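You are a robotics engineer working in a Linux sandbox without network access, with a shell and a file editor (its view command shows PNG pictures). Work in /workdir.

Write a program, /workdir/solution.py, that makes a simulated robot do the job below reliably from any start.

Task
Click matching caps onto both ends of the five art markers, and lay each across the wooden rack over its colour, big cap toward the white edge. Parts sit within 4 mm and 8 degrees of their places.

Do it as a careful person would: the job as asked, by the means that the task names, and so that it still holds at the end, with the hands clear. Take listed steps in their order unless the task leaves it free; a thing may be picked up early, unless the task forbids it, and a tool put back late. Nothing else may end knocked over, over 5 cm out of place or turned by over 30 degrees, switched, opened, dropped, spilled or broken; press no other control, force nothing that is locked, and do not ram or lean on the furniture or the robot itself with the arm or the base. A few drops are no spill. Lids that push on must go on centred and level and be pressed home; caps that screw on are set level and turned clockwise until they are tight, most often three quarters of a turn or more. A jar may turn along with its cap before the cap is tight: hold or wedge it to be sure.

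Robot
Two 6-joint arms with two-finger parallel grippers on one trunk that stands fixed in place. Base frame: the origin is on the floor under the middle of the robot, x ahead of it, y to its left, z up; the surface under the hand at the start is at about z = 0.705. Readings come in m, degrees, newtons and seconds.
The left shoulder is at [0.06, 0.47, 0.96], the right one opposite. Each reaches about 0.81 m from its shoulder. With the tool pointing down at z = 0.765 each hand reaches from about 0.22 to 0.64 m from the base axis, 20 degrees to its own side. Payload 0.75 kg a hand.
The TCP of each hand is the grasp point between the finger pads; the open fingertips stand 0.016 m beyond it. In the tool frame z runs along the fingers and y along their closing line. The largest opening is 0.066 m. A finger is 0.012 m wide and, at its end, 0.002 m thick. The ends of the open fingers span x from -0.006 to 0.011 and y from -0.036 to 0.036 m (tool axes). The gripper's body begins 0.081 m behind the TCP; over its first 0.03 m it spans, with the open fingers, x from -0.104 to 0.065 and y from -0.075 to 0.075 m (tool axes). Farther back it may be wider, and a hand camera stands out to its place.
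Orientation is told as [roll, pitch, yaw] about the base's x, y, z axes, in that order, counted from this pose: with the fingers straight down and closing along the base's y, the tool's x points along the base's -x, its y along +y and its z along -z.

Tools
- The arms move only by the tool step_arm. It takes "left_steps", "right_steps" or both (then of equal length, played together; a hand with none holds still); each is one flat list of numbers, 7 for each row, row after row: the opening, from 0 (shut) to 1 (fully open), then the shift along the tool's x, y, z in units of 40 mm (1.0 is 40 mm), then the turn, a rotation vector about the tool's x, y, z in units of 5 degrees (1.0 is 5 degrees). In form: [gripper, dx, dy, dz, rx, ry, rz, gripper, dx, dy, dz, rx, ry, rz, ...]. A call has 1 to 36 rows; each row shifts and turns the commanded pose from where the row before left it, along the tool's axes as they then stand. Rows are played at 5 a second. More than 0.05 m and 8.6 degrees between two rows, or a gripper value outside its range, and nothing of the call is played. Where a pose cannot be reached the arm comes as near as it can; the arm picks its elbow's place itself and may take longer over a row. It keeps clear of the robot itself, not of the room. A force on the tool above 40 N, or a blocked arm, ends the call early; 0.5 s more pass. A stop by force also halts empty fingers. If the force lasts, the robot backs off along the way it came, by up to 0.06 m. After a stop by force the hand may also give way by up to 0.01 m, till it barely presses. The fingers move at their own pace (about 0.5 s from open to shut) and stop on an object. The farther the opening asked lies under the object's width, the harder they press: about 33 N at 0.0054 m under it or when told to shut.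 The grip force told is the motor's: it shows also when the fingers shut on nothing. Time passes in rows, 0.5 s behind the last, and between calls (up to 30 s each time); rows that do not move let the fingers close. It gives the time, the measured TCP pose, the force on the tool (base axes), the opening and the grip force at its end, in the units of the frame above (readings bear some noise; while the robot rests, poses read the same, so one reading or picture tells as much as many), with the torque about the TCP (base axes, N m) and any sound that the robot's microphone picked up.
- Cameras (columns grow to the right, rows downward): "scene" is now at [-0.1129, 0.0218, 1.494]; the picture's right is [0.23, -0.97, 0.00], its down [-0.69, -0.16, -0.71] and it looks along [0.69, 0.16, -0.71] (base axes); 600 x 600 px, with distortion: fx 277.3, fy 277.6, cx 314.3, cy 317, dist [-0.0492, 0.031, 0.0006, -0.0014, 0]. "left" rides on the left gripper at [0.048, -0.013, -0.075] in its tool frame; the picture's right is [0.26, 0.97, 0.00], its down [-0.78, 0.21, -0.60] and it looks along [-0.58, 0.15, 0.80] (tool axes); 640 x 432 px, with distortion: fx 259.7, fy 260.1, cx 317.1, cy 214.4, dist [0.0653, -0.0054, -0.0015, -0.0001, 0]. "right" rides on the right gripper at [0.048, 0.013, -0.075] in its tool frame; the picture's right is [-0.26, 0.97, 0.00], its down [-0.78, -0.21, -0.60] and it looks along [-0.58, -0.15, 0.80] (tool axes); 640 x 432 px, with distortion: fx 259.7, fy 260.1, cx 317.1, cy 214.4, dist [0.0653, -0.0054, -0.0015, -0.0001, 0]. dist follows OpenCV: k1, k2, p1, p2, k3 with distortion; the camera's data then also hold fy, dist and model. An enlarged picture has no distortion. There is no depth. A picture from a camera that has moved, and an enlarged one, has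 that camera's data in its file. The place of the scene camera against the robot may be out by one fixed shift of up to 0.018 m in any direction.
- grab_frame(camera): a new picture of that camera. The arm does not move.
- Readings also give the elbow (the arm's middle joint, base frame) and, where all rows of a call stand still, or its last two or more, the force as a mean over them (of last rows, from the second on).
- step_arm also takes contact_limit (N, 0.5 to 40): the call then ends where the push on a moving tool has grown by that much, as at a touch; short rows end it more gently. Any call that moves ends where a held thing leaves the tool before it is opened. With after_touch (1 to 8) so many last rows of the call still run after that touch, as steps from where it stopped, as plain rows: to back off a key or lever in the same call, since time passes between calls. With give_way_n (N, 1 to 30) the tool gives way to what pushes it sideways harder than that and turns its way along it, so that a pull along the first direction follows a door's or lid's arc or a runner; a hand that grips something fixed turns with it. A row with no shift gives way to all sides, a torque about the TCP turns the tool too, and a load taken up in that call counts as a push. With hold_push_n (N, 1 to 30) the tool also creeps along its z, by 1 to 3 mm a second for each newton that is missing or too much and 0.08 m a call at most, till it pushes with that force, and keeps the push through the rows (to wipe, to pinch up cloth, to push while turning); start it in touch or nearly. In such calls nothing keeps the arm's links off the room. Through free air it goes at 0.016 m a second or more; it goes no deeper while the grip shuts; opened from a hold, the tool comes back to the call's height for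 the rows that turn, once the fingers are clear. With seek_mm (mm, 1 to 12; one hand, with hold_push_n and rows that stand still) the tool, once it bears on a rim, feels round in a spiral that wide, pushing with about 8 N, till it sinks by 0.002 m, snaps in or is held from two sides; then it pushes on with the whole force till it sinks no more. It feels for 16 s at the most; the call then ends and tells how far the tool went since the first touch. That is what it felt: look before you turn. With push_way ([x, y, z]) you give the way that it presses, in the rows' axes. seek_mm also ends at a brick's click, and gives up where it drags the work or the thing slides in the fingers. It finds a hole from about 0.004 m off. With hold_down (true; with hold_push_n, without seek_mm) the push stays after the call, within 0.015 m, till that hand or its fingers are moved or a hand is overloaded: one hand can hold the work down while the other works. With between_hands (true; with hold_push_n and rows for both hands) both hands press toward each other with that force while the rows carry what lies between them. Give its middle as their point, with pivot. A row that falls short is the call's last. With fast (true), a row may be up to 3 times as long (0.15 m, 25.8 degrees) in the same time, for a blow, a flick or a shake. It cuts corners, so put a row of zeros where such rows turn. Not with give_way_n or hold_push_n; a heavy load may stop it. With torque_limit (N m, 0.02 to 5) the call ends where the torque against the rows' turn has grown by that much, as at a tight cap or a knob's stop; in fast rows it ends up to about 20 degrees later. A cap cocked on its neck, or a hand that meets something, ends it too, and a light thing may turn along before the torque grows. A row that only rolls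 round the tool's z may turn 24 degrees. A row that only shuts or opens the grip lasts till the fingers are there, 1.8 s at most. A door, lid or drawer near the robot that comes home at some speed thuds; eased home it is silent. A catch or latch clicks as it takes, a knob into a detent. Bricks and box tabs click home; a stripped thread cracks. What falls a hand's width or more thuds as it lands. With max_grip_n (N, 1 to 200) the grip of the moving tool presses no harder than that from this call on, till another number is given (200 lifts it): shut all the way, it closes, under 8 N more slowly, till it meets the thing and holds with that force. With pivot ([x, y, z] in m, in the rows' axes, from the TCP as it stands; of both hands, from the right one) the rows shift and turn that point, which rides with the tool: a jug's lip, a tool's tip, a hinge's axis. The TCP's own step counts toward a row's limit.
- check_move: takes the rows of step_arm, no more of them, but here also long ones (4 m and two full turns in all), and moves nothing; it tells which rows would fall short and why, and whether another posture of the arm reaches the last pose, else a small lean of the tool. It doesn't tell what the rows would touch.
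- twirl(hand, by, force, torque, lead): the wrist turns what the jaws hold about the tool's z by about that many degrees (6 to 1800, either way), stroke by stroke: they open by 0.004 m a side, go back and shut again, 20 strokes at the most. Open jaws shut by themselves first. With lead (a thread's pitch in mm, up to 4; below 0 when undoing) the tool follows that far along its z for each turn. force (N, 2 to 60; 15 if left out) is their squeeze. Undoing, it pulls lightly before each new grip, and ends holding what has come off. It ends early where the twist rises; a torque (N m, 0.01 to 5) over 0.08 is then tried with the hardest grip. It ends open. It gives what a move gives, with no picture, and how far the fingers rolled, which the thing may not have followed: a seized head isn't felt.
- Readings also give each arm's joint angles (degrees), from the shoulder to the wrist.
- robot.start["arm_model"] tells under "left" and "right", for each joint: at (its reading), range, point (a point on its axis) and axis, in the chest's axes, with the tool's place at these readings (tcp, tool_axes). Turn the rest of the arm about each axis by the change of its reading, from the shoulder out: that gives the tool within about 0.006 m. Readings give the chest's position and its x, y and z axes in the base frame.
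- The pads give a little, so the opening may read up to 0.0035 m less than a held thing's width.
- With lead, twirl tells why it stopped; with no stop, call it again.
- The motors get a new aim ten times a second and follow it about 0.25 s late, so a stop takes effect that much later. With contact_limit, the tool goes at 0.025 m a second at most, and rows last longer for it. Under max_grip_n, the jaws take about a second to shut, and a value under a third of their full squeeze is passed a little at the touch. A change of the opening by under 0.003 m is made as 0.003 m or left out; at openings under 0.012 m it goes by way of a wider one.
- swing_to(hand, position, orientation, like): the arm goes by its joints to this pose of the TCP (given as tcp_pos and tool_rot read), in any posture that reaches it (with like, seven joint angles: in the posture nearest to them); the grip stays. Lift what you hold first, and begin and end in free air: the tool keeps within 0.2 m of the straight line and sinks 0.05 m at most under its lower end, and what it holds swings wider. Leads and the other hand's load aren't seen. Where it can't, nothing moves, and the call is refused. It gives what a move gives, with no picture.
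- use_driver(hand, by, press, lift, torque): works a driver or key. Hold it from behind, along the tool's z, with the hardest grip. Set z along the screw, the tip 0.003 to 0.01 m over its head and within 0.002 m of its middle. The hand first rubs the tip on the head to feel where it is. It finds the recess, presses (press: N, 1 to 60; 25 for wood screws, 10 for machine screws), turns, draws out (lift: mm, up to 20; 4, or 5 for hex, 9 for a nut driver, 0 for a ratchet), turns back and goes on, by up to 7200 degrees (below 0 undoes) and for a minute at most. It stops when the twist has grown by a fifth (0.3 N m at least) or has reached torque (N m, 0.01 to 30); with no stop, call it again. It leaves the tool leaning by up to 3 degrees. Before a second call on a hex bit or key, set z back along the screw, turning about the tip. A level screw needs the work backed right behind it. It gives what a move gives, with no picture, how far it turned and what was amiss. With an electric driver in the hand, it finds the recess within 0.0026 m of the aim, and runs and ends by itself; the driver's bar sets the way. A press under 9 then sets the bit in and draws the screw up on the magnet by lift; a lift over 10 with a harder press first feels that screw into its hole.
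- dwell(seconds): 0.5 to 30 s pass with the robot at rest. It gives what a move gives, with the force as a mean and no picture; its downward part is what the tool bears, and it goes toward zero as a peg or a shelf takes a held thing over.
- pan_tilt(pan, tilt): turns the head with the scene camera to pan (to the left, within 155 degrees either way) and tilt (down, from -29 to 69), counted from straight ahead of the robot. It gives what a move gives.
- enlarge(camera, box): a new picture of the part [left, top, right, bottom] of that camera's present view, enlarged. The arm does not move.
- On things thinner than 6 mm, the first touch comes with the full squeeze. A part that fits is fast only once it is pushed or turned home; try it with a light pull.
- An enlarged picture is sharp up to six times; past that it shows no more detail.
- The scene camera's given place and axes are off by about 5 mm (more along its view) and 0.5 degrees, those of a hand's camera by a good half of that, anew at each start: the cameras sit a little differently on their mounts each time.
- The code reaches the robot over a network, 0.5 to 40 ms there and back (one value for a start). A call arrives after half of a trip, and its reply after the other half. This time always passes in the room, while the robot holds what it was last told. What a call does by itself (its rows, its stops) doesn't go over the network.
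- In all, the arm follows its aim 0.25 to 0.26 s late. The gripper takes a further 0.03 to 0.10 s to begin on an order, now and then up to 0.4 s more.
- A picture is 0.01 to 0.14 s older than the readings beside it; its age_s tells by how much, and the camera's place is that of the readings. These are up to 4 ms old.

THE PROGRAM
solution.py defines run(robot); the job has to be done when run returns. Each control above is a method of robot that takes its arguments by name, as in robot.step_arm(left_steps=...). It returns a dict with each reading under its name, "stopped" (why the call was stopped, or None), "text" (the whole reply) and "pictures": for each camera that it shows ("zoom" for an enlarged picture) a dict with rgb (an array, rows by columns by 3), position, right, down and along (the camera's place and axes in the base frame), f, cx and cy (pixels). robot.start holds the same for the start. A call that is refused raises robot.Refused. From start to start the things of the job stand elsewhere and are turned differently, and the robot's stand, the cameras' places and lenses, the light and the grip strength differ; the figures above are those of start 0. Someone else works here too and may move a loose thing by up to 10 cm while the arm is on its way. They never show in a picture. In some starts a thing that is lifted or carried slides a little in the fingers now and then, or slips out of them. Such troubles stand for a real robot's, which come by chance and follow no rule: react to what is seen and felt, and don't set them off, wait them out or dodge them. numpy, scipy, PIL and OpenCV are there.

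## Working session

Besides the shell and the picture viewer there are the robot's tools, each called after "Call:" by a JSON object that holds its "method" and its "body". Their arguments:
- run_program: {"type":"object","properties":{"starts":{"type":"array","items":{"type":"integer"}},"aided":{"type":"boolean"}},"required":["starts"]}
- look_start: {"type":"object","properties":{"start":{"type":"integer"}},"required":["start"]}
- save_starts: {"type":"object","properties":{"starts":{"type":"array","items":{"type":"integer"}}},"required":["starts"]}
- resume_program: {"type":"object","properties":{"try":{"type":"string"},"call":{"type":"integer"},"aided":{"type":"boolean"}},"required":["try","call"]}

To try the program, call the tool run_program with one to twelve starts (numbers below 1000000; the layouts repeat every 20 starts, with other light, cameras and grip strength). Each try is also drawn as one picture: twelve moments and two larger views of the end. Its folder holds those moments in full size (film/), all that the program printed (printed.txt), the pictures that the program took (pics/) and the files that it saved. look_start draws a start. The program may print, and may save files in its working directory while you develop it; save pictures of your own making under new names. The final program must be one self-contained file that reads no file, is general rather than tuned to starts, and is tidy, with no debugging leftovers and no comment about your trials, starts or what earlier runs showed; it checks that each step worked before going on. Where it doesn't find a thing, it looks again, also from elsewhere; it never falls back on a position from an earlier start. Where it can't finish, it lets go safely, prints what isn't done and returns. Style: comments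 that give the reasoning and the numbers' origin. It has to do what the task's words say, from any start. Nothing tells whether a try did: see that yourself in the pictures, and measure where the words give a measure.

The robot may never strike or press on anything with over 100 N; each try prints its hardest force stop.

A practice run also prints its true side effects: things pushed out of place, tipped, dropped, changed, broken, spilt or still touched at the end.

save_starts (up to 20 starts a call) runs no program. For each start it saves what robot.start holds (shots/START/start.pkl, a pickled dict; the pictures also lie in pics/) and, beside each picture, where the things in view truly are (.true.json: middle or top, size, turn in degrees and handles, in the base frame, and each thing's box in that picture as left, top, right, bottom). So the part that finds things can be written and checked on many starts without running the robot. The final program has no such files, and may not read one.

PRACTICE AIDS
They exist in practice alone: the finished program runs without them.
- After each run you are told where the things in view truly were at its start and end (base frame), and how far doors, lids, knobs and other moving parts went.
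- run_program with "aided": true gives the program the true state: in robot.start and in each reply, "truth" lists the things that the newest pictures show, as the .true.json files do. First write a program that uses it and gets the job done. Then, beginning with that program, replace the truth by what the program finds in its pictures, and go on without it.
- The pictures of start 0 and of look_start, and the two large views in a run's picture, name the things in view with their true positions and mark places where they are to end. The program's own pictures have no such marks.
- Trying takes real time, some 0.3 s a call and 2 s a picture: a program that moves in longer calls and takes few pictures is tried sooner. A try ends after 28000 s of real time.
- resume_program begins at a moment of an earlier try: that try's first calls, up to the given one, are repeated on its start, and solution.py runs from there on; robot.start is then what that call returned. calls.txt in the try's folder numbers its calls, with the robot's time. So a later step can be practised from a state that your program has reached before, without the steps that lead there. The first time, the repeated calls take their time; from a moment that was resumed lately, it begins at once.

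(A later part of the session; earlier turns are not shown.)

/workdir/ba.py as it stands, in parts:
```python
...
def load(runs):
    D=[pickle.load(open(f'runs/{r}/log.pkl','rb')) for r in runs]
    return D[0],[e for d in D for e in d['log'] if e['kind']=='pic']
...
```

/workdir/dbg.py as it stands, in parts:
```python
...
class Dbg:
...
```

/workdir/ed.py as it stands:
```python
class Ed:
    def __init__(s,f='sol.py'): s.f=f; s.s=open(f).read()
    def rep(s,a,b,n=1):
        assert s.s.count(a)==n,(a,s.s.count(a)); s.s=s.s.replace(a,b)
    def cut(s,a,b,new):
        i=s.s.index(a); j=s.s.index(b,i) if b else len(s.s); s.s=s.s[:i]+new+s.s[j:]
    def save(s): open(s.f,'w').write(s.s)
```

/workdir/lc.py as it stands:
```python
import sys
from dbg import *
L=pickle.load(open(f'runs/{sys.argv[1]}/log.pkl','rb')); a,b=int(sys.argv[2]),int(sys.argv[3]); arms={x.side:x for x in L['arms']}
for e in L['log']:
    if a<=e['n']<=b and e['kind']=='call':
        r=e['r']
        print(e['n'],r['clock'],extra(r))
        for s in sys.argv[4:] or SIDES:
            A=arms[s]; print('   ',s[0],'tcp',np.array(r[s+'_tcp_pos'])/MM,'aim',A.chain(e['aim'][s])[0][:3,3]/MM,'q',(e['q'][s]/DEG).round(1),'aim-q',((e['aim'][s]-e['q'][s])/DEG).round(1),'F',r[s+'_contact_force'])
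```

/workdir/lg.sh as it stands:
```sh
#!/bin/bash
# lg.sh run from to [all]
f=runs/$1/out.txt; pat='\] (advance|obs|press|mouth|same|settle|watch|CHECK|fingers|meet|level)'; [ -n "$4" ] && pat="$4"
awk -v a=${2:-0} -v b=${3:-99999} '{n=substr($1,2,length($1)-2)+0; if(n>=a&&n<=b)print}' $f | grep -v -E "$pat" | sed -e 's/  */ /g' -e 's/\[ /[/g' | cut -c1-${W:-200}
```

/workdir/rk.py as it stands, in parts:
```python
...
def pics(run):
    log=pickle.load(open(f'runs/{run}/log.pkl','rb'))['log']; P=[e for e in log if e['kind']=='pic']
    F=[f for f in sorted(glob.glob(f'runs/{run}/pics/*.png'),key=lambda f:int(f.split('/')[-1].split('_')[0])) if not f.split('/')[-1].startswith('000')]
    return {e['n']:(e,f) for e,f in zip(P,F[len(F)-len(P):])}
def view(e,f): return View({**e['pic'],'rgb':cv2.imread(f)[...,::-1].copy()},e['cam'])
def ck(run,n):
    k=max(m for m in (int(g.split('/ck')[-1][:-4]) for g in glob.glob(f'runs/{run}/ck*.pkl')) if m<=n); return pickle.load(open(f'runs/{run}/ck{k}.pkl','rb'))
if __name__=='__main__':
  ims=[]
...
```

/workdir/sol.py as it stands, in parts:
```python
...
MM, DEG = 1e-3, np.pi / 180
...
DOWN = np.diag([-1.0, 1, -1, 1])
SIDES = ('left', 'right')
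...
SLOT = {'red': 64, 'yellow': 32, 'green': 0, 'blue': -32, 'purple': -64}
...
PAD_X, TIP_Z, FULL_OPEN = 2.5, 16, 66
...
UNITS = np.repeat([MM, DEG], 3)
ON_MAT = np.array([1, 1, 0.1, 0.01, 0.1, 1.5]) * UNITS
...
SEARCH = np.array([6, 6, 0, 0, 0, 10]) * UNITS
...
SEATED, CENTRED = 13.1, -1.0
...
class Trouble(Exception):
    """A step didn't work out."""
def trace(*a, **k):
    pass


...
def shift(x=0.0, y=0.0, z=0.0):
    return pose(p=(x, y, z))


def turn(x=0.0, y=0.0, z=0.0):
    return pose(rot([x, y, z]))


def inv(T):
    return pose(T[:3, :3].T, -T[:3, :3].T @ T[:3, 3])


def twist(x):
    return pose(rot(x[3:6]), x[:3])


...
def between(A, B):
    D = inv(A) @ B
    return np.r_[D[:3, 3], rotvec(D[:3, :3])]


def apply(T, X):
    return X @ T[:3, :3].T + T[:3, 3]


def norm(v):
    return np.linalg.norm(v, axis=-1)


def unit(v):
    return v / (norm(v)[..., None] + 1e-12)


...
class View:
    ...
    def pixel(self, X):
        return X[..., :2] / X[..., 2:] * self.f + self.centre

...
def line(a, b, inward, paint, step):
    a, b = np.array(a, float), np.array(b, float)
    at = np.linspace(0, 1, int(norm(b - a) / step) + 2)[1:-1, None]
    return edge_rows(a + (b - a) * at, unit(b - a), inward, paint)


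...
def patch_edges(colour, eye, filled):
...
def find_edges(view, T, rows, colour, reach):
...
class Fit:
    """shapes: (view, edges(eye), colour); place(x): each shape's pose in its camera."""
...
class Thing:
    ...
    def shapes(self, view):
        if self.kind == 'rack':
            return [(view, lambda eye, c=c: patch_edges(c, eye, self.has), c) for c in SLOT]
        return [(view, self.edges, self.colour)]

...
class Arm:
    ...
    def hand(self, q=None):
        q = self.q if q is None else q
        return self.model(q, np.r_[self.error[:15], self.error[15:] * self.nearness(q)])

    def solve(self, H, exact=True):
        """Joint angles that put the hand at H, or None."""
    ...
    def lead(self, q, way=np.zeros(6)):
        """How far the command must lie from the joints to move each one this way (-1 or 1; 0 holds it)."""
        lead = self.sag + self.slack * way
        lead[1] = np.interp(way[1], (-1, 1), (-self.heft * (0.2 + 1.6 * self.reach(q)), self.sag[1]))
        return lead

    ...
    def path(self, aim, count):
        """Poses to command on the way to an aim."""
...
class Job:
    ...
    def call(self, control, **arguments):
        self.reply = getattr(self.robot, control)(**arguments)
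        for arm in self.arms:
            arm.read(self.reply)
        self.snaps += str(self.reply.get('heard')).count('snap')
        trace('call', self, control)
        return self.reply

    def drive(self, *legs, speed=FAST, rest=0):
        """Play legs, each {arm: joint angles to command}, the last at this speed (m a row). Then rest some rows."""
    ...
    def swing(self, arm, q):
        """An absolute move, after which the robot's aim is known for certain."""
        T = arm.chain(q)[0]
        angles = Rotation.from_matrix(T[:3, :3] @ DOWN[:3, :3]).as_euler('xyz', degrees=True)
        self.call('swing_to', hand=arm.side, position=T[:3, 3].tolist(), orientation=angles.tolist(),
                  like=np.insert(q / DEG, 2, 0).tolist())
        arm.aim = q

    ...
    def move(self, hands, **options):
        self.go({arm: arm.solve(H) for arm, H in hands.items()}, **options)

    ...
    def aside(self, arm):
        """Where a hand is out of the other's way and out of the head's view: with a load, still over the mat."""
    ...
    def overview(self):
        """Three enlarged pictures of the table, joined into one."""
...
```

View /workdir/m.png

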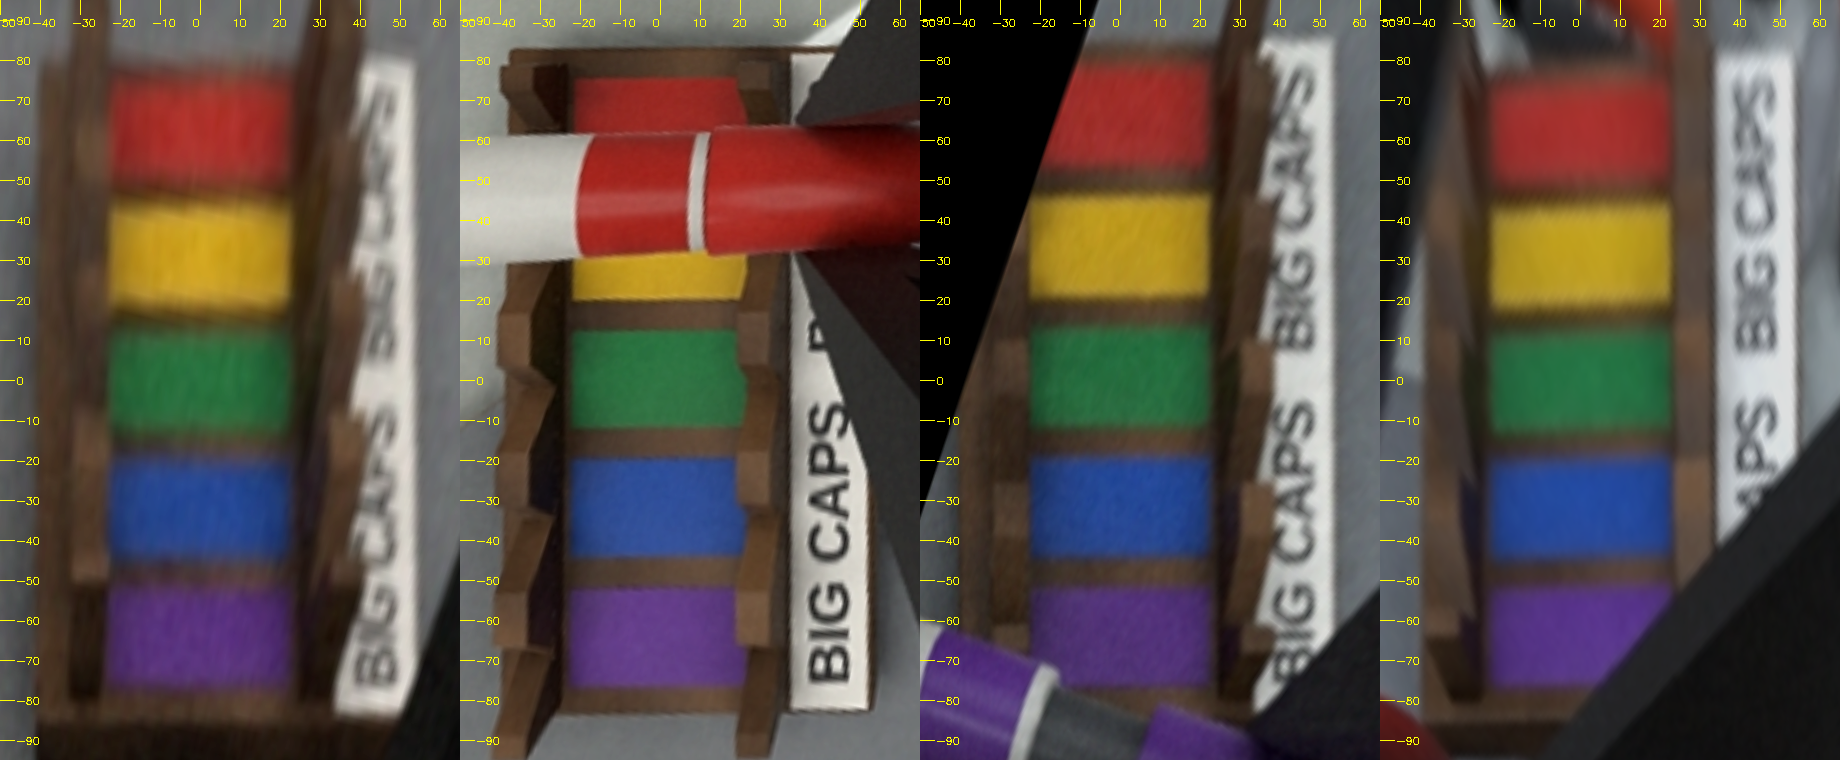

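```bash
cd /workdir && W=220 ./lg.sh 025_start11 645 722 '\] (mouth|CHECK|fingers|level|advance|press)' | head -50; python3 lc.py 025_start11 657 674 left | grep -v '\[\]$' | cut -c1-200
```

```text
[645] SOUND snap
[646] clicked small purple cap 1 False -0.6
[651] shelve left 1.1448426314711342 0.0
[657] obs left [-1.49 -1.1 1.64 -0.04 0.13 -0.23] <purple marker> [0.8 -0.15 -1.63 0.7 -0.24] l76/158 hits 392 681
[657] sight rack 0.48 [0.12 -0.31 0.05 -0.2 0.02 0.32]
[664] settle left 5 [3.35 12.49 -1.45] [-2.93 0.69 -0.51]
[668] settle left 3 [1.35 13.18 -1.87] [-3.22 0.47 -0.68]
[678] locate rack [0.52 0.01 0. 0.05 0. ] True [498.12 -68.91 724.04] moved [-0. 0.25 0. -0. 0. 0.07]
[678] locate red marker [0.82] True [457.14 -118.81 737.14] moved [-4.56 0.33 0.01 -0. 0.02 0.26]
[678] same yellow marker [0.8] True [477.86 -93.91 737.15] moved [-1.97 0.04 0.01 -0. 0.04 0.35]
[678] locate green marker [0.66 0.59 0.36] True [498.67 -69.1 737.14] moved [0.49 -0.25 0. -0. 0.01 0.4 ]
[678] same blue marker [0.78] True [521.68 -46.26 737.14] moved [0. -0.67 0. -0. 0.02 0.53]
[678] locate purple marker [0.05 0.48 0.2 ] False [555.95 6.75 721.5 ] moved [12.53 -30.53 -15.67 -0. 0.09 -3.1 ]
[678] misfit [2.28 0.99 0.24 0.17 inf]
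[678] plan red marker right 0.0 tilt 0 way 1 roll 0
[682] obs right [0.79 1.14 0.14 0.01 -0.03 0.06] hits 337 655
[682] sight red marker 0.84 [-0.21 -0.15 -0.01 0. -0.01 0.09]
[686] settle right 3 [0. 0.78 -0.42] [-0.02 -0.07 0.18]
[690] obs right [0.48 -0.23 -0.16 0. 0.11 -0.02] <red marker> [0.58 -0. -0.9 0.45 -0. ] r107/149 hits 445 739
[690] shelve right 0.0 0.0
[693] obs right [-0.19 -0.22 0.14 0.04 0.03 0.08] <red marker> [0.29 0.12 -0.96 0.64 0.04] r108/148 hits 337 698
[693] sight rack 0.49 [-0.14 -0.65 -1.6 -0.04 0.06 0.56]
[696] settle right 2 [-0.59 0.36 -0.02] [-0.73 -0.1 0.28]
[700] settle right 3 [0.04 0.74 -1.11] [-0.33 -0.07 -0.02]
[710] locate rack [0.58 0.53 0.04] True [498.88 -68.05 724.05] moved [0.06 -1.15 0.01 -0. -0. 0.19]
[710] same red marker [0.79] True [455.74 -115.94 737.15] moved [-1.39 0.41 0.01 -0. 0.03 0.08]
[710] same yellow marker [0.8] True [478.58 -93.08 737.15] moved [-1.85 0.1 0.01 -0. 0.04 0.16]
[710] locate green marker [0.69 0.6 0.4 ] True [499.44 -68.26 737.15] moved [0.48 -0.24 0. -0. 0.01 0.24]
[710] same blue marker [0.76] True [522.39 -45.44 737.15] moved [-0.1 -0.59 0. -0. 0.02 0.33]
[710] locate purple marker [0.06 0.51 0.2 ] True [555.57 7.2 721.5 ] moved [13.12 -30.59 -15.67 -0. 0.09 -3.1 ]
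[710] misfit [0.58 0.93 0.24 0.15 7.37]
[712] obs left [-0.63 -0.16 0.3 0.06 -0.15 -0.14] hits 453 868
[712] sight purple marker 0.8 [0. 0. 0. 0. 0. 0.]
[712] plan purple marker left 1.8 tilt -20 way 1 roll 0
[715] obs left [-0.54 0.56 0.23 0.03 -0. -0.17] hits 255 935
[715] sight purple marker 0.8 [0. 0. 0. 0. 0. 0.]
[717] settle left 1 [0.71 1.29 0.39] [-0.13 0.09 -0.22]
[721] obs left [-0.11 -0.59 -0. 0.02 0.08 0.04] <purple marker> [-0.63 0.02 -1.07 -0.05 1.14] l104/203 hits 454 1071
[721] shelve left 0.0016636732148217353 0.0
    l tcp [546.2  11.9 760.9] aim [548.26  13.05 764.17] q [43.4 60.8 53.2 -0.9 34.9 -2.6] aim-q [-0.3 -0.8  1.3  0.9 -1.5 -1.2] F [5.1, -3.9, 4.6]
    l tcp [548.8  11.8 760.2] aim [551.07  10.55 771.76] q [43.5 60.8 53.9 -2.  33.1 -1.7] aim-q [-0.2 -1.4  1.   0.9 -1.  -0.9] F [6.8, -6.1, 2.0]
    l tcp [548.8  10.9 760.1] aim [551.06  10.48 771.75] q [43.6 60.8 54.  -2.4 32.7 -1.5] aim-q [-0.3 -1.4  1.   0.9 -0.7 -0.7] F [-1.3, 2.3, 2.2]
    l tcp [548.3  12.  759.6] aim [551.06  10.45 771.75] q [43.6 60.7 54.1 -2.7 33.  -0.8] aim-q [-0.3 -1.4  0.9  1.1 -1.  -1.3] F [8.1, -6.8, 1.7]
    l tcp [549.6  12.9 758.7] aim [551.07  10.49 771.79] q [43.5 60.7 54.4 -3.  32.3 -1.2] aim-q [-0.1 -1.5  0.7  1.2 -0.6 -0.7] F [12.6, -10.5, 2.8]
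    l tcp [548.7  12.  758.8] aim [551.05  10.44 771.78] q [43.5 60.8 54.3 -2.6 32.6 -1.2] aim-q [-0.2 -1.5  0.9  0.8 -0.8 -0.7] F [8.6, -7.2, 1.4]
    l tcp [548.6  13.7 758.6] aim [551.06  10.44 771.75] q [43.5 60.7 54.5 -2.8 32.8 -1. ] aim-q [-0.1 -1.3  0.6  1.1 -0.9 -1. ] F [3.4, -1.5, 2.0]
    l tcp [550.9  13.3 757.7] aim [550.67  10.76 758.35] q [43.1 61.2 53.4 -1.3 33.2 -2.9] aim-q [-0.  -0.   0.1  1.4 -0.7 -1. ] F [-5.8, 7.0, 8.2]
    l tcp [551.9  13.6 755.7] aim [551.19  10.36 767.6 ] q [43.3 61.3 53.9 -2.7 32.2 -1.7] aim-q [ 0.  -1.5  1.1  1.5 -0.7 -0.8] F [17.2, -13.7, 1.6]
    l tcp [551.7  15.5 755.5] aim [551.2   10.29 767.64] q [43.2 61.2 54.  -3.1 32.6 -0.9] aim-q [ 0.1 -1.3  0.7  1.5 -0.8 -1.1] F [-5.4, 7.5, 3.7]
    l tcp [550.1  13.2 756. ] aim [551.22  10.34 767.66] q [43.5 61.2 54.  -3.4 32.6 -0.3] aim-q [-0.1 -1.4  1.1  1.5 -1.3 -1.5] F [6.2, -3.7, 3.0]
    l tcp [547.2  12.4 752.7] aim [551.22  10.34 767.66] q [43.6 61.2 54.8 -2.9 31.7 -0.6] aim-q [-0.3 -1.4  0.3  1.  -0.4 -1.2] F [9.2, -8.7, -0.6]
    l tcp [548.   22.7 748.6] aim [557.65  20.32 782.82] q [43.4 60.9 55.6 -5.6 32.8  2. ] aim-q [-0.5 -3.3  0.9  0.3 -0.7 -0.6] F [18.4, -17.2, -8.9]
    l tcp [546.7  24.5 759.5] aim [554.43  19.06 794.31] q [43.4 59.  57.5 -5.9 32.5  2. ] aim-q [-0.3 -3.3  0.8  0.9 -1.  -0.9] F [18.4, -18.0, -9.0]
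    l tcp [542.3  25.4 773.2] aim [549.66  20.7  807.72] q [43.6 56.3 60.3 -5.8 31.8  2.1] aim-q [-0.3 -3.2  0.5  1.1 -0.6 -1.2] F [18.1, -16.8, -6.8]
    l tcp [531.8  31.2 806.8] aim [536.95  29.08 838.71] q [43.9 50.2 65.6 -5.7 32.4  2.3] aim-q [-0.4 -3.3  0.9  1.1 -0.7 -1.3] F [16.3, -15.2, -7.2]
    l tcp [297.3 521.3 952.3] aim [301.01 526.7  956.09] q [-12.8 -18.1 130.    0.7  67.9 -16.1] aim-q [-1.2 -0.2 -0.6  0.3 -0.4 -1.1] F [6.9, 0.5, -5.2]
```

```bash
cd /workdir && python3 lc.py 025_start11 646 658 left | cut -c1-200;  python3 - <<'E'
from dbg import *
L=pickle.load(open('runs/025_start11/log.pkl','rb'))
base=set(L['log'][5]['r']) if L['log'][5]['kind']=='call' else set()
import collections
for f in sorted(glob.glob('runs/025*/log.pkl')):
    C=collections.Counter(k for e in pickle.load(open(f,'rb'))['log'] if e['kind']=='call' for k in e['r'])
    print(f,{k:v for k,v in C.items() if v<300 and 'mean' not in k})
E
```

```text
646 1031.9 []
    l tcp [363.3  50.  805.4] aim [368.71  50.32 815.94] q [  59.2   32.2  117.6 -148.4   25.9 -141.3] aim-q [-0.7 -1.1  0.3 -1.8  0.6  1.4] F [-2.2, 3.2, 0.3]
647 1033.2 []
    l tcp [363.6  50.  805.5] aim [368.71  50.32 815.94] q [  59.2   32.2  117.5 -148.1   25.9 -141.5] aim-q [-0.7 -1.1  0.3 -2.   0.6  1.5] F [-2.0, 2.3, 0.2]
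648 1034.4 []
    l tcp [363.7  49.9 805.6] aim [368.71  50.32 815.94] q [  59.2   32.2  117.5 -148.1   25.8 -141.5] aim-q [-0.7 -1.1  0.4 -2.1  0.7  1.6] F [-1.3, 2.4, -0.8]
649 1035.7 []
    l tcp [363.8  49.9 805.7] aim [368.71  50.32 815.94] q [  59.2   32.2  117.5 -148.1   25.8 -141.5] aim-q [-0.7 -1.1  0.4 -2.1  0.7  1.6] F [-0.5, 3.0, -0.4]
650 1037.1 []
    l tcp [363.9  49.7 805.8] aim [368.71  50.32 815.94] q [  59.3   32.2  117.4 -147.8   25.8 -141.8] aim-q [-0.7 -1.1  0.5 -2.4  0.7  1.8] F [-1.1, 1.6, -1.3]
651 1038.6 []
    l tcp [364.   49.6 805.9] aim [368.71  50.32 815.94] q [  59.2   32.2  117.4 -148.    25.9 -141.5] aim-q [-0.7 -1.1  0.4 -2.1  0.6  1.6] F [-0.8, 1.0, -0.9]
652 1046.4 []
    l tcp [364.3  49.5 806.1] aim [368.71  50.32 815.94] q [  59.2   32.2  117.4 -148.    25.8 -141.6] aim-q [-0.7 -1.1  0.5 -2.1  0.7  1.6] F [-0.6, 0.9, 0.1]
653 1047.1 []
    l tcp [364.3  49.5 806.1] aim [368.71  50.32 815.94] q [  59.2   32.2  117.4 -148.    25.8 -141.6] aim-q [-0.7 -1.1  0.5 -2.1  0.7  1.6] F [0.2, -0.2, -0.6]
654 1054.9 []
    l tcp [490.   22.7 849.6] aim [551.74  12.46 819.99] q [ 55.3  46.   68.2 -43.   46.6 -47.9] aim-q [-12.4   9.6 -16.2  43.4  -5.7  44.2] F [-10.6, 15.0, 1.7]
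655 1059.4 []
    l tcp [546.1  10.8 809.2] aim [551.74  12.46 819.99] q [43.5 56.7 51.4 -0.5 41.9 -2.9] aim-q [-0.6 -1.1  0.6  0.9 -1.  -0.7] F [-17.5, 16.2, 1.5]
656 1061.0 []
    l tcp [546.1  11.2 780.2] aim [548.13  11.29 786.29] q [43.5 59.3 52.1 -0.7 38.4 -2.6] aim-q [-0.3 -0.9  0.9  1.1 -1.  -1.3] F [-1.4, 1.9, 4.6]
658 1062.9 []
    l tcp [546.2  11.9 760.9] aim [548.26  13.05 764.17] q [43.4 60.8 53.2 -0.9 34.9 -2.6] aim-q [-0.3 -0.8  1.3  0.9 -1.5 -1.2] F [5.1, -3.9, 4.6]
runs/025_start11/log.pkl {'heard': 10}
runs/025_start12/log.pkl {'heard': 10}
runs/025_start15/log.pkl {'heard': 10}
runs/025_start17/log.pkl {'heard': 10}
runs/025_start5/log.pkl {'heard': 10}
runs/025_start9/log.pkl {'heard': 10}
```

```bash
cd /workdir && cat > ds.py <<'E'
import sys
from dbg import *
for f in sorted(glob.glob(f'runs/{sys.argv[1]}*/log.pkl')):
    L=pickle.load(open(f,'rb')); log=L['log']; o={s:[] for s in SIDES}
    for e in log:
        if e['kind']=='call': last=e
        elif e['cam']=='scene' and abs(last['r']['left_tcp_pos'][1])>.4 and abs(last['r']['right_tcp_pos'][1])>.4:
            for s in SIDES:
                v=(last['n'],((last['aim'][s]-last['q'][s])/DEG)[[0,3,4,5]].round(1).tolist())
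                if v not in o[s]: o[s].append(v)
    print(f)
    for s in SIDES: print('  ',s[0],' '.join(f'{n}:'+','.join(f'{x:g}' for x in v) for n,v in o[s][1:9]))
E
python3 ds.py 025
```

```text
runs/025_start11/log.pkl
   l 151:-0.5,0.2,-0.1,-0.6 277:-0.6,0,-0.3,-0.7 405:-0.6,-0,-0.1,-0.8 538:-1.1,0.1,0.1,-1 675:-1.2,0.3,-0.4,-1.1 707:-1.1,0.2,-0.6,-1.1 793:-0.2,0.1,0,-0.2
   r 151:-0.3,0.1,0.2,0 277:0.2,-0.1,0.4,0.4 405:0.1,0.1,0.2,0.1 538:0.1,-0.3,0.5,0.2 675:0.6,-0.3,0.7,0.7 707:0.1,-0.2,0.7,-0.3 793:-0.1,0.1,-0,-0.3
runs/025_start12/log.pkl
   l 142:-0.2,-0.2,0,-0.2 276:-0,-0.2,0.4,0.4 305:0,-0.2,0.2,0.2 336:0.1,-0.2,0.1,0.2 362:0.1,-0.2,0.1,0.2 484:0.1,-0.1,0.5,-0.2 615:-0.2,-0.1,0.1,-0.4 749:-0.2,-0.3,0,-0.5
   r 142:-0,-0,0,0.3 276:0.3,-0.1,0.1,0.7 305:0.1,-0.1,0.3,-0 336:0.4,-0.2,0.7,0.6 362:0.6,-0.2,0.6,0.8 484:0,0,-0.1,-0 615:-0,-0.2,-0.4,-0 749:-0.4,-0,-0.6,-0.3
runs/025_start15/log.pkl
   l 140:-0.2,0.2,-0.1,0.1 276:-0.2,0.1,0.2,0 407:-0.2,0.1,0.4,0.4 537:0,0.2,0.3,0.3 665:-0.2,0.2,0.5,-0.1
   r 140:0.2,-0.2,0.1,0.3 276:0.3,-0.4,-0.1,0.2 407:0.3,-0.4,-0,0.2 537:0.2,-0.1,0.1,0.2 665:0.4,-0.2,0.2,0.3
runs/025_start17/log.pkl
   l 146:-0.4,-0.1,-0.2,-0.4 279:-0.4,-0.1,-0.3,-0.2 414:-0.1,-0.3,-0.2,-0.1 552:-0.5,-0.4,0.2,0.1 578:-0.4,-0.4,0.2,0 606:-0.5,-0.3,0.2,-0.1 632:-0.5,-0.3,0.3,-0 680:0.1,-0,-0.1,0.3
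   r 146:-0.8,0.3,-0.1,-0.7 279:-1.1,0.5,-0.1,-1 414:-1.2,0.4,-0.5,-1.1 552:-1,0.5,-0.7,-0.9 578:-1,0.3,-0.5,-0.9 606:-1.2,0.4,-0.3,-0.9 632:-1.4,0.5,-0.3,-1.2 680:-0.3,-0,0.2,-0.3
runs/025_start5/log.pkl
   l 148:-0.6,0,0.1,-0.1 281:-0.6,0.2,0.5,-0.9 413:-0.2,-0,0.1,-0.5 446:0.1,-0,0.3,0.1 479:-0.1,-0,0.2,-0.4 495:-0,0,-0.1,-0.1 528:0.1,-0,0.2,0 563:-0.3,-0,-0.1,-0.4
   r 148:-0.5,0.1,0.6,-0.8 281:-0.2,0,0,-0 413:-0.4,0.1,0.1,-0.3 446:-0.4,0.1,0.2,-0.3 479:-0.4,0.2,0.2,-0.3 495:-0.3,0.1,-0.1,-0.2 528:0,-0,-0.1,0.1 563:-0,-0,-0,0.1
runs/025_start9/log.pkl
   l 148:0.2,-0,0.3,0.4 277:0.5,-0.1,0.1,0.7 414:0.3,-0.2,0.9,0.7 441:0.3,-0.2,0.6,0.6 472:0.3,-0.2,0.6,0.6 506:0.3,-0.3,0.6,0.8 534:0.3,-0.3,0.6,0.8 687:0,-0.2,1.4,0.1
   r 148:0.4,-0.2,0.1,0.4 277:0.4,-0.2,0.6,0.2 414:0.7,-0.2,0.4,0.7 441:0.6,-0.2,0.3,0.5 472:0.5,-0.1,0.6,0.3 506:0.2,-0.1,0.3,0.1 534:0.2,-0,0.3,0.2 687:0.3,0.1,0.2,0.4
```

```bash
cd /workdir && cat > solution.py <<'E'
import sys; sys.path.insert(0,'/workdir')
from dbg import *
def run(robot):
    d=Dbg(); j=Job(robot); L=j.left
    for arm in j.arms: j.swing(arm, arm.solve(j.aside(arm)))
    home=L.aim.copy()
    def off(tag):
        # approach the same way each time
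        j.drive({L:home+np.array([3,3,3,3,3,3])*DEG},rest=2); j.drive({L:home},speed=5*MM,rest=5)
        print(tag,((L.aim-L.q)/DEG).round(2))
    off('start'); off('again')
    p0=L.tcp.copy()
    for k in range(5): j.call('step_arm',left_steps=[1,0,0.004,0,0,0,0.004]*36)
    print('tiny',between(p0,L.tcp)/UNITS)
    j.swing(L,home); off('swung')
    far=L.solve(shift(.45,.05,.85)@turn(z=1.5)@turn(x=.5)@DOWN)
    for k in range(3):
        for _ in range(3): j.drive({L:far},rest=1); j.drive({L:home},rest=1)
        off('cycles')
    j.swing(L,home); off('swung')
    rng=np.random.default_rng(0)
    for k in range(3):
        for _ in range(20): j.drive({L:home+rng.normal(size=6)*DEG},speed=4*MM,rest=1)
        off('small')
    j.drive({L:far},rest=3); a=L.q.copy(); t=j.reply['clock']; j.swing(L,far); print('swing in place',(L.q-a)/DEG,j.reply['clock']-t)
E
```

```text
(no output)
```

Call:
{"method": "run_program", "body": {"starts": [11], "aided": true}}

```text
start 11: the program crashed; ended at 60 s after 14 calls; force stops 0; side effects: none; picture: runs/026_start11/film.png
truly, at the start (base frame, m): wooden marker rack middle [0.492, -0.04, 0.726], turned 136.0 degrees; red art marker middle [0.422, 0.195, 0.721], turned 104.0 degrees; yellow art marker middle [0.331, 0.19, 0.721], turned 112.0 degrees; green art marker middle [0.27, 0.175, 0.721], turned 105.0 degrees; blue art marker middle [0.479, 0.18, 0.721], turned 111.0 degrees; purple art marker middle [0.377, 0.17, 0.721], turned 109.0 degrees; big red art marker cap middle [0.37, -0.183, 0.722], turned 115.0 degrees; small red art marker cap middle [0.31, -0.291, 0.721], turned 106.0 degrees; big yellow art marker cap middle [0.264, -0.188, 0.722], turned 105.0 degrees; small yellow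 art marker cap middle [0.468, -0.295, 0.721], turned 83.0 degrees; big green art marker cap middle [0.472, -0.188, 0.722], turned 118.0 degrees; small green art marker cap middle [0.367, -0.3, 0.721], turned 87.0 degrees; big blue art marker cap middle [0.322, -0.203, 0.722], turned 123.0 degrees; small blue art marker cap middle [0.413, -0.285, 0.721], turned 101.0 degrees; big purple art marker cap middle [0.415, -0.198, 0.722], turned 101.0 degrees; small purple art marker cap middle [0.266, -0.297, 0.721], turned 92.0 degrees
truly, at the end (base frame, m): wooden marker rack middle [0.492, -0.04, 0.726], turned 136.0 degrees; red art marker middle [0.422, 0.195, 0.721], turned 104.0 degrees; yellow art marker middle [0.331, 0.19, 0.721], turned 112.0 degrees; green art marker middle [0.27, 0.175, 0.721], turned 105.0 degrees; blue art marker middle [0.479, 0.18, 0.721], turned 111.0 degrees; purple art marker middle [0.377, 0.17, 0.721], turned 109.0 degrees; big red art marker cap middle [0.37, -0.183, 0.722], turned 115.0 degrees; small red art marker cap middle [0.31, -0.291, 0.721], turned 106.0 degrees; big yellow art marker cap middle [0.264, -0.188, 0.722], turned 105.0 degrees; small yellow art marker cap middle [0.468, -0.295, 0.721], turned 83.0 degrees; big green art marker cap middle [0.472, -0.188, 0.722], turned 118.0 degrees; small green art marker cap middle [0.367, -0.3, 0.721], turned 87.0 degrees; big blue art marker cap middle [0.322, -0.203, 0.722], turned 123.0 degrees; small blue art marker cap middle [0.413, -0.285, 0.721], turned 101.0 degrees; big purple art marker cap middle [0.415, -0.198, 0.722], turned 101.0 degrees; small purple art marker cap middle [0.266, -0.297, 0.721], turned 92.0 degrees
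start [-0.19 -1.22 -0.63 -0.04 -0.26 -0.08]
again [-0.19 -1.09 -0.7  -0.06 -0.22 -0.17]
tiny [-2.04 34.78 -4.86 -0.28 -1.19  3.3 ]
swung [ 0.04 -1.17 -0.68 -0.27 -0.2  -0.06]
Traceback (most recent call last):
  File "solution.py", line 18, in run
    for _ in range(3): j.drive({L:far},rest=1); j.drive({L:home},rest=1)
                       ~~~~~~~^^^^^^^^^^^^^^^^
  File "/workdir/sol.py", line 689, in drive
    count = max(arm.rows(aim, speed if leg is legs[-1] else FAST) for arm, aim in leg.items())
  File "/workdir/sol.py", line 689, in <genexpr>
    count = max(arm.rows(aim, speed if leg is legs[-1] else FAST) for arm, aim in leg.items())
                ~~~~~~~~^^^^^^^^^^^^^^^^^^^^^^^^^^^^^^^^^^^^^^^^^
  File "/workdir/sol.py", line 596, in rows
    way = norm(self.chain(aim)[0][:3, 3] - self.chain(self.aim)[0][:3, 3])
               ~~~~~~~~~~^^^^^
  File "/workdir/sol.py", line 511, in chain
    for axis, point, angle in zip(self.axes, self.points, q - self.zero):
                                                          ~~^~~~~~~~~~~
TypeError: unsupported operand type(s) for -: 'NoneType' and 'float'
```

```bash
cd /workdir && sed -i 's/shift(.45,.05,.85)@turn(z=1.5)@turn(x=.5)@DOWN/shift(.42,.12,.82)@turn(z=1.0)@turn(x=-.5)@DOWN/' solution.py
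```

```text
(no output)
```

Call:
{"method": "run_program", "body": {"starts": [11], "aided": true}}

```text
start 11: the program ran to its end; ended at 375 s after 128 calls; force stops 0; side effects: none; picture: runs/027_start11/film.png
truly, at the start (base frame, m): wooden marker rack middle [0.492, -0.04, 0.726], turned 136.0 degrees; red art marker middle [0.422, 0.195, 0.721], turned 104.0 degrees; yellow art marker middle [0.331, 0.19, 0.721], turned 112.0 degrees; green art marker middle [0.27, 0.175, 0.721], turned 105.0 degrees; blue art marker middle [0.479, 0.18, 0.721], turned 111.0 degrees; purple art marker middle [0.377, 0.17, 0.721], turned 109.0 degrees; big red art marker cap middle [0.37, -0.183, 0.722], turned 115.0 degrees; small red art marker cap middle [0.31, -0.291, 0.721], turned 106.0 degrees; big yellow art marker cap middle [0.264, -0.188, 0.722], turned 105.0 degrees; small yellow art marker cap middle [0.468, -0.295, 0.721], turned 83.0 degrees; big green art marker cap middle [0.472, -0.188, 0.722], turned 118.0 degrees; small green art marker cap middle [0.367, -0.3, 0.721], turned 87.0 degrees; big blue art marker cap middle [0.322, -0.203, 0.722], turned 123.0 degrees; small blue art marker cap middle [0.413, -0.285, 0.721], turned 101.0 degrees; big purple art marker cap middle [0.415, -0.198, 0.722], turned 101.0 degrees; small purple art marker cap middle [0.266, -0.297, 0.721], turned 92.0 degrees
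truly, at the end (base frame, m): wooden marker rack middle [0.492, -0.04, 0.726], turned 136.0 degrees; red art marker middle [0.422, 0.195, 0.721], turned 104.0 degrees; yellow art marker middle [0.331, 0.19, 0.721], turned 112.0 degrees; green art marker middle [0.27, 0.175, 0.721], turned 105.0 degrees; blue art marker middle [0.479, 0.18, 0.721], turned 111.0 degrees; purple art marker middle [0.377, 0.17, 0.721], turned 109.0 degrees; big red art marker cap middle [0.37, -0.183, 0.722], turned 115.0 degrees; small red art marker cap middle [0.31, -0.291, 0.721], turned 106.0 degrees; big yellow art marker cap middle [0.264, -0.188, 0.722], turned 105.0 degrees; small yellow art marker cap middle [0.468, -0.295, 0.721], turned 83.0 degrees; big green art marker cap middle [0.472, -0.188, 0.722], turned 118.0 degrees; small green art marker cap middle [0.367, -0.3, 0.721], turned 87.0 degrees; big blue art marker cap middle [0.322, -0.203, 0.722], turned 123.0 degrees; small blue art marker cap middle [0.413, -0.285, 0.721], turned 101.0 degrees; big purple art marker cap middle [0.415, -0.198, 0.722], turned 101.0 degrees; small purple art marker cap middle [0.266, -0.297, 0.721], turned 92.0 degrees
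start [ 0.03 -1.34 -0.57 -0.15 -0.22 -0.02]
again [-0.15 -1.11 -0.75 -0.18 -0.07 -0.19]
tiny [-2.1  35.86 -5.12 -0.28 -1.08  3.5 ]
swung [-0.26 -1.29 -0.59 -0.05 -0.33 -0.45]
cycles [-0.03 -1.04 -0.56 -0.14 -0.53  0.22]
cycles [ 0.17 -0.61 -0.65 -0.18 -0.58  0.23]
cycles [-0.06 -0.63 -0.55 -0.03 -1.03 -0.06]
swung [-0.12 -1.23 -0.56 -0.18 -0.24 -0.36]
small [-0.2  -1.43 -0.56 -0.13 -0.34 -0.15]
small [-0.01 -1.07 -0.81 -0.15 -0.16  0.24]
small [-0.19 -0.99 -0.88  0.06 -0.14 -0.01]
swing in place [ 0.03  0.23 -0.31  0.14  0.06  0.03] 0.6999999999999886
```

```bash
cd /workdir && cat > e5.py <<'E'
from ed import Ed
e=Ed()
e.rep('from itertools import product\n','from contextlib import suppress\nfrom itertools import product\n')
e.rep('''PAD_X, TIP_Z''','''STRIP_IN, STRIP_OUT, STRIP_Y = 33.2, 52.8, 82
PAD_X, TIP_Z''')
e.rep('def patch_edges(colour, eye, filled):','def patch_edges(colour, eye):')
e.rep('''    rows = np.vstack(rows)
    for other in filled:
        P = rows[:, 1:3] / MM
        ray, to_axis = unit(eye[1:] - P), [SLOT[other], SEATED] - P
''','''    return np.vstack(rows)


def strip_edges(eye):
    rows = [line([STRIP_OUT, -STRIP_Y, 0], [STRIP_OUT, STRIP_Y, 0], [-1, 0, 0], 'w', 1)]
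    rows += [line([STRIP_OUT - 10, s * STRIP_Y, 0], [STRIP_OUT, s * STRIP_Y, 0], [0, -s, 0], 'w', 1) for s in (1, -1)]
    if eye[0] > STRIP_IN * MM:
        rows.append(line([STRIP_IN, -STRIP_Y, 0], [STRIP_IN, STRIP_Y, 0], [1, 0, 0], 'w', 1))
    return np.vstack(rows)


def unhidden(rows, eye, filled):
    """Those of the rack's edge points that the markers in these slots don't hide."""
    for colour in filled:
        P = rows[:, 1:3] / MM
        ray, to_axis = unit(eye[1:] / MM - P), [SLOT[colour], SEATED] - P
''')
e.rep('''            return [(view, lambda eye, c=c: patch_edges(c, eye, self.has), c) for c in SLOT]
''','''            return [(view, lambda eye, c=c: unhidden(patch_edges(c, eye) if c else strip_edges(eye), eye, self.has), c)
                    for c in [*SLOT, None]]
''')
e.rep('''        self.move(hands, rest=1)

''','''        self.move(hands, rest=1)
        for arm in hands:
            self.anchor(arm)

''')
e.rep('''    def go(self, goals''','''    def anchor(self, arm):
        """Long relative moves let the robot's aim drift from ours: an absolute move makes the two agree again."""
        with suppress(self.robot.Refused):
            self.swing(arm, arm.aim)

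    def go(self, goals''')
e.rep('''            self.swing(arm, arm.q + arm.lead(arm.q))
''','''            arm.aim = arm.q + arm.lead(arm.q)
            self.anchor(arm)
''')
e.rep('''        trace('settle', arm, k, between(H, arm.hand()))
''','''        trace('settle', arm, k, between(H, arm.hand()))
        if norm(between(H, arm.hand())[:3] / MM / np.add(tolerance, 3)) > 1:
            raise Trouble(f'the {arm.side} hand does not get to its place')
''')
e.save()
E
python3 e5.py && cat > rs.py <<'E'
from rk import *
import sol
res={}
def meas(v,T,tag):
    eye=inv(T)[:3,3]; X,p,n,w,_=find_edges(v,T,strip_edges(eye),None,4)
    if not len(X): return
    ray=np.c_[(p-v.centre)/v.f,np.ones(len(p))]@T[:3,:3]; Q=(eye-ray*eye[2]/ray[:,2:])/MM; X=X/MM
    for name,k,ax in (('out',(abs(X[:,0]-STRIP_OUT)<.01),0),('in',abs(X[:,0]-STRIP_IN)<.01,0),('end',abs(abs(X[:,1])-STRIP_Y)<.01,1)):
        if k.sum()>(30 if ax==0 else 5): res.setdefault((tag,name,'near' if eye[0]>.03 else 'far'),[]).append(round(float(np.median(abs(Q[k,ax]))),1))
for run in sorted(glob.glob('runs/025*')+glob.glob('runs/023*')+glob.glob('runs/016*')):
    run=run[5:]; P=pics(run); j=ck(run,20); rack=j.rack; rack.has=set()
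    ns=sorted(n for n in P if P[n][0]['cam']=='scene')[:3]
    tiles=[{**P[n][0]['pic'],'rgb':cv2.imread(P[n][1])[...,::-1].copy()} for n in ns]
    j.picture=lambda *a,it=iter(tiles):next(it); v=j.overview(); sh=rack.shapes(v)[:5]; T=inv(j.head)@rack.pose
    if not run.endswith(('t9','t5')):
        fit=Fit(sh,lambda x:[T@twist(x)]*5,np.maximum(SEARCH,ON_MAT),(5,3,2)); meas(v,T@twist(fit.x),'scene')
    if run.startswith('016'): continue
    for n,(e,f) in P.items():
        if e['cam']=='scene' or n>140 or n<20: continue
        eye=e['hand'][e['cam']]@e['eye'][e['cam']]; T=inv(eye)@rack.pose
        if norm(T[:3,3])>.25: continue
        v=view(e,f); fit=Fit(rack.shapes(v)[:5],lambda x:[T@twist(x)]*5,np.r_[[8*MM]*3,[2*DEG]*3],(14,8,5,3,2))
        if fit.hits.sum()>120: meas(v,T@twist(fit.x),'wrist')
for k in sorted(res): print(k,np.median(res[k]),res[k][:24])
E
python3 rs.py
```

```text
Traceback (most recent call last):
  File "/workdir/rs.py", line 11, in <module>
    run=run[5:]; P=pics(run); j=ck(run,20); rack=j.rack; rack.has=set()
                                ~~^^^^^^^^
  File "/workdir/rk.py", line 8, in ck
    k=max(m for m in (int(g.split('/ck')[-1][:-4]) for g in glob.glob(f'runs/{run}/ck*.pkl')) if m<=n); return pickle.load(open(f'runs/{run}/ck{k}.pkl','rb'))
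ValueError: max() iterable argument is empty
```

```bash
cd /workdir && sed -i "s/+glob.glob('runs\/016\*')/+glob.glob('runs\/018*')/; s/run.startswith('016')/run.startswith('018')/; s/rack.has=set()/rack.has=set(); rack.slack=set()/" rs.py && python3 rs.py
```

```text
Traceback (most recent call last):
  File "/workdir/rs.py", line 14, in <module>
    j.picture=lambda *a,it=iter(tiles):next(it); v=j.overview(); sh=rack.shapes(v)[:5]; T=inv(j.head)@rack.pose
                                                                                          ~~~~~~~~~~~^~~~~~~~~~
ValueError: matmul: Input operand 1 does not have enough dimensions (has 0, gufunc core with signature (n?,k),(k,m?)->(n?,m?) requires 1)
```

```bash
cd /workdir && sed -i "s/j=ck(run,20); rack=j.rack;/j=ck(run,20); j=j if j.rack.pose is not None else ck(run,190); rack=j.rack\n    if rack.pose is None: continue\n   /" rs.py && python3 rs.py
```

```text
('scene', 'end', 'far') 82.7 [83.2, 82.8, 82.6, 82.6, 82.6, 82.7, 82.8]
('scene', 'end', 'near') 82.8 [82.6, 83.1, 82.8, 82.7, 82.8, 83.0, 82.8, 81.6]
('scene', 'in', 'near') 34.400000000000006 [35.1, 34.2, 34.6, 33.8, 34.9, 34.1, 35.0, 34.2]
('scene', 'out', 'far') 52.6 [53.3, 52.6, 53.0, 51.8, 52.1, 52.2, 52.7]
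('scene', 'out', 'near') 54.05 [55.2, 53.2, 54.4, 52.9, 54.8, 53.7, 54.8, 53.3]
('wrist', 'end', 'far') 81.5 [80.9, 81.5, 81.5, 84.8, 81.7]
('wrist', 'end', 'near') 81.9 [81.7, 81.8, 82.3, 82.0, 81.8, 81.4, 82.0, 82.0]
('wrist', 'in', 'near') 33.3 [32.9, 35.0, 34.8, 34.6, 32.7, 32.9, 33.7, 32.9, 34.4, 34.6, 32.8, 32.8]
('wrist', 'out', 'far') 53.0 [54.5, 53.1, 52.4, 52.8, 53.0, 54.4, 52.7]
('wrist', 'out', 'near') 52.7 [52.1, 55.2, 55.1, 54.9, 51.9, 52.0, 52.0, 53.3, 53.6, 54.4, 51.8, 51.7]
```

```bash
cd /workdir && cat > rs.py <<'E'
from rk import *
import sol
res={}
def meas(v,T,tag,rack):
    eye=inv(T)[:3,3]; sg=np.sign(eye[0]); side='near' if eye[0]>.033 else 'far' if eye[0]<-.033 else 'mid'; acc={}
    for _,ed,c in rack.shapes(v):
        X,p,n,w,_=find_edges(v,T,ed(eye),c,3)
        if not len(X): continue
        ray=np.c_[(p-v.centre)/v.f,np.ones(len(p))]@T[:3,:3]; Q=(eye-ray*(eye[2]-X[:,2:])/ray[:,2:])/MM; X=X/MM; D=Q-X
        px=np.sum((v.pixel(apply(T,X*MM))-p)*n,1)*norm(eye)/v.f/MM
        if c is None: cl={'out':abs(X[:,0]-sol.STRIP_OUT)<.01,'in':abs(X[:,0]-sol.STRIP_IN)<.01,'end':abs(abs(X[:,1])-STRIP_Y)<.01}
        else: cl={'farend':abs(X[:,0]+sg*22)<.01,'nearend':abs(X[:,0]-sg*22)<.01,'notch':X[:,2]>1,'long':(X[:,2]<1)&(abs(X[:,0])<21.9)}
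        for k,m in cl.items(): acc.setdefault(k,[]).extend(px[m])
    for k,a in acc.items():
        if len(a)>6: res.setdefault((tag,side,k),[]).append(round(float(np.median(a)),1))
def scene(run,n0=None):
    P=pics(run); j=ck(run,n0 or 20); j=j if j.rack.pose is not None else ck(run,190)
    ns=sorted(n for n in P if P[n][0]['cam']=='scene' and n<=(n0 or 9999)); ns=ns[-3:] if n0 else ns[:3]
    tiles=[{**P[n][0]['pic'],'rgb':cv2.imread(P[n][1])[...,::-1].copy()} for n in ns]
    j.picture=lambda *a,it=iter(tiles):next(it); return P,j,j.overview()
if __name__=='__main__':
  for run in sorted(glob.glob('runs/025*')+glob.glob('runs/023*')):
    run=run[5:]; P,j,v=scene(run); rack=j.rack; rack.has=set(); T=inv(j.head)@rack.pose
    fit=Fit(rack.shapes(v),lambda x:[T@twist(x)]*6,np.maximum(SEARCH,np.array([1,1,.1,3,2,1])*UNITS),(5,3,2)); meas(v,T@twist(fit.x),'scene',rack); print(run,fit.x/UNITS,fit.hits,fit.tried)
    for n,(e,f) in P.items():
        if e['cam']=='scene' or n>140 or n<20: continue
        eye=e['hand'][e['cam']]@e['eye'][e['cam']]; T=inv(eye)@rack.pose
        if norm(T[:3,3])>.25: continue
        v=view(e,f); fit=Fit(rack.shapes(v),lambda x:[T@twist(x)]*6,np.r_[[8*MM]*3,[2*DEG]*3],(14,8,5,3,2))
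        if fit.hits[:5].sum()>120 and fit.hits[5]>40: meas(v,T@twist(fit.x),'wrist',rack)
  for k in sorted(res): print(k,round(np.median(res[k]),2),res[k][:14])
E
python3 rs.py
```

```text
023_start11 [ 1.19  0.1   0.   -0.14  1.38 -0.05] [ 25  34  42  38  40 342] [ 56  55  55  55  55 348]
023_start13 [ 0.55 -0.04  0.    0.35  0.57 -0.55] [ 29  38  37  48  51 338] [ 56  56  56  56  56 348]
023_start3 [-0.01  0.01 -0.   -0.16  1.03 -0.49] [ 31  31  43  48  47 174] [ 60  60  60  60  59 184]
025_start11 [ 1.33  0.08  0.   -0.13  1.26 -0.07] [ 25  32  43  38  40 344] [ 56  55  55  55  55 348]
025_start12 [ 0.76 -0.49 -0.   -1.3   0.02  1.12] [ 30  35  37  40  41 280] [ 55  55  55  55  55 348]
025_start15 [-0.17 -0.02  0.01 -0.01  0.63 -0.15] [ 35  34  48  46  46 174] [ 57  57  58  58  58 184]
025_start17 [-0.14 -0.04  0.01  0.33 -0.21  0.81] [ 30  35  37  48  46 172] [ 56  57  57  57  58 184]
025_start5 [ 0.42 -0.01  0.01 -0.03 -1.39 -0.46] [ 34  34  63  68  68 180] [ 68  68  68  68  68 184]
025_start9 [0.56 2.85 0.   4.2  1.62 0.22] [ 31  33  33  45  51 184] [ 54  54  54  54  54 184]
('scene', 'far', 'end') 0.7 [0.8, 0.7, 1.4, 0.7, -0.4]
('scene', 'far', 'farend') 0.0 [0.1, 0.0, 0.1, -0.1, -0.0]
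('scene', 'far', 'long') 0.0 [0.0, -0.0, -0.0, 0.0, -0.1]
('scene', 'far', 'nearend') 0.1 [0.1]
('scene', 'far', 'notch') 0.1 [0.1, 0.1, 0.0]
('scene', 'far', 'out') 0.0 [-0.0, -0.0, 0.0, 0.0, 0.0]
('scene', 'near', 'end') 0.7 [0.7, 0.8, 0.7, 0.6]
('scene', 'near', 'farend') 0.55 [0.6, 0.1, 0.8, 0.5]
('scene', 'near', 'in') 0.0 [0.0, -0.0, 0.0, -0.1]
('scene', 'near', 'long') 0.05 [0.1, 0.0, 0.1, -0.0]
('scene', 'near', 'notch') -0.95 [-1.1, -0.8, -1.1, -0.8]
('scene', 'near', 'out') 0.0 [0.0, -0.0, 0.0, -0.1]
('wrist', 'far', 'end') -0.05 [-0.3, 0.0, -0.0, -0.1]
('wrist', 'far', 'farend') 0.0 [0.2, 0.0, -0.0, -0.1, 0.0]
('wrist', 'far', 'long') 0.0 [0.1, 0.1, -0.0, -0.2, -0.1]
('wrist', 'far', 'nearend') 0.1 [0.1]
('wrist', 'far', 'notch') -0.65 [0.0, -1.3]
('wrist', 'far', 'out') 0.0 [-0.0, 0.0, 0.0, -0.0, 0.0]
('wrist', 'mid', 'farend') 0.9 [0.9]
('wrist', 'mid', 'long') 0.0 [-0.0]
('wrist', 'mid', 'nearend') 0.0 [0.0]
('wrist', 'mid', 'out') 0.0 [-0.0]
('wrist', 'near', 'end') 0.3 [0.4, 0.3, -0.1, 1.0, 0.3, -0.1, 0.9]
('wrist', 'near', 'farend') 0.0 [0.1, -0.0, -0.0, 0.0, -0.1, 0.2, 0.1, 0.0, 0.3, -0.3, 0.1]
('wrist', 'near', 'in') -0.1 [-0.1, 0.1, 0.1, 0.1, -0.1, -0.2, -0.1, -0.1, -0.2, -0.1, -0.3]
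('wrist', 'near', 'long') -0.1 [-0.1, -0.0, -0.0, 0.1, -0.1, -0.1, -0.0, -0.1, -0.1, -0.1, -0.1]
('wrist', 'near', 'notch') -1.0 [-1.1, -1.1, -0.9, -0.5]
('wrist', 'near', 'out') -0.1 [-0.1, 0.1, 0.1, 0.2, -0.3, -0.1, -0.1, -0.1, -0.5, -0.1]
```

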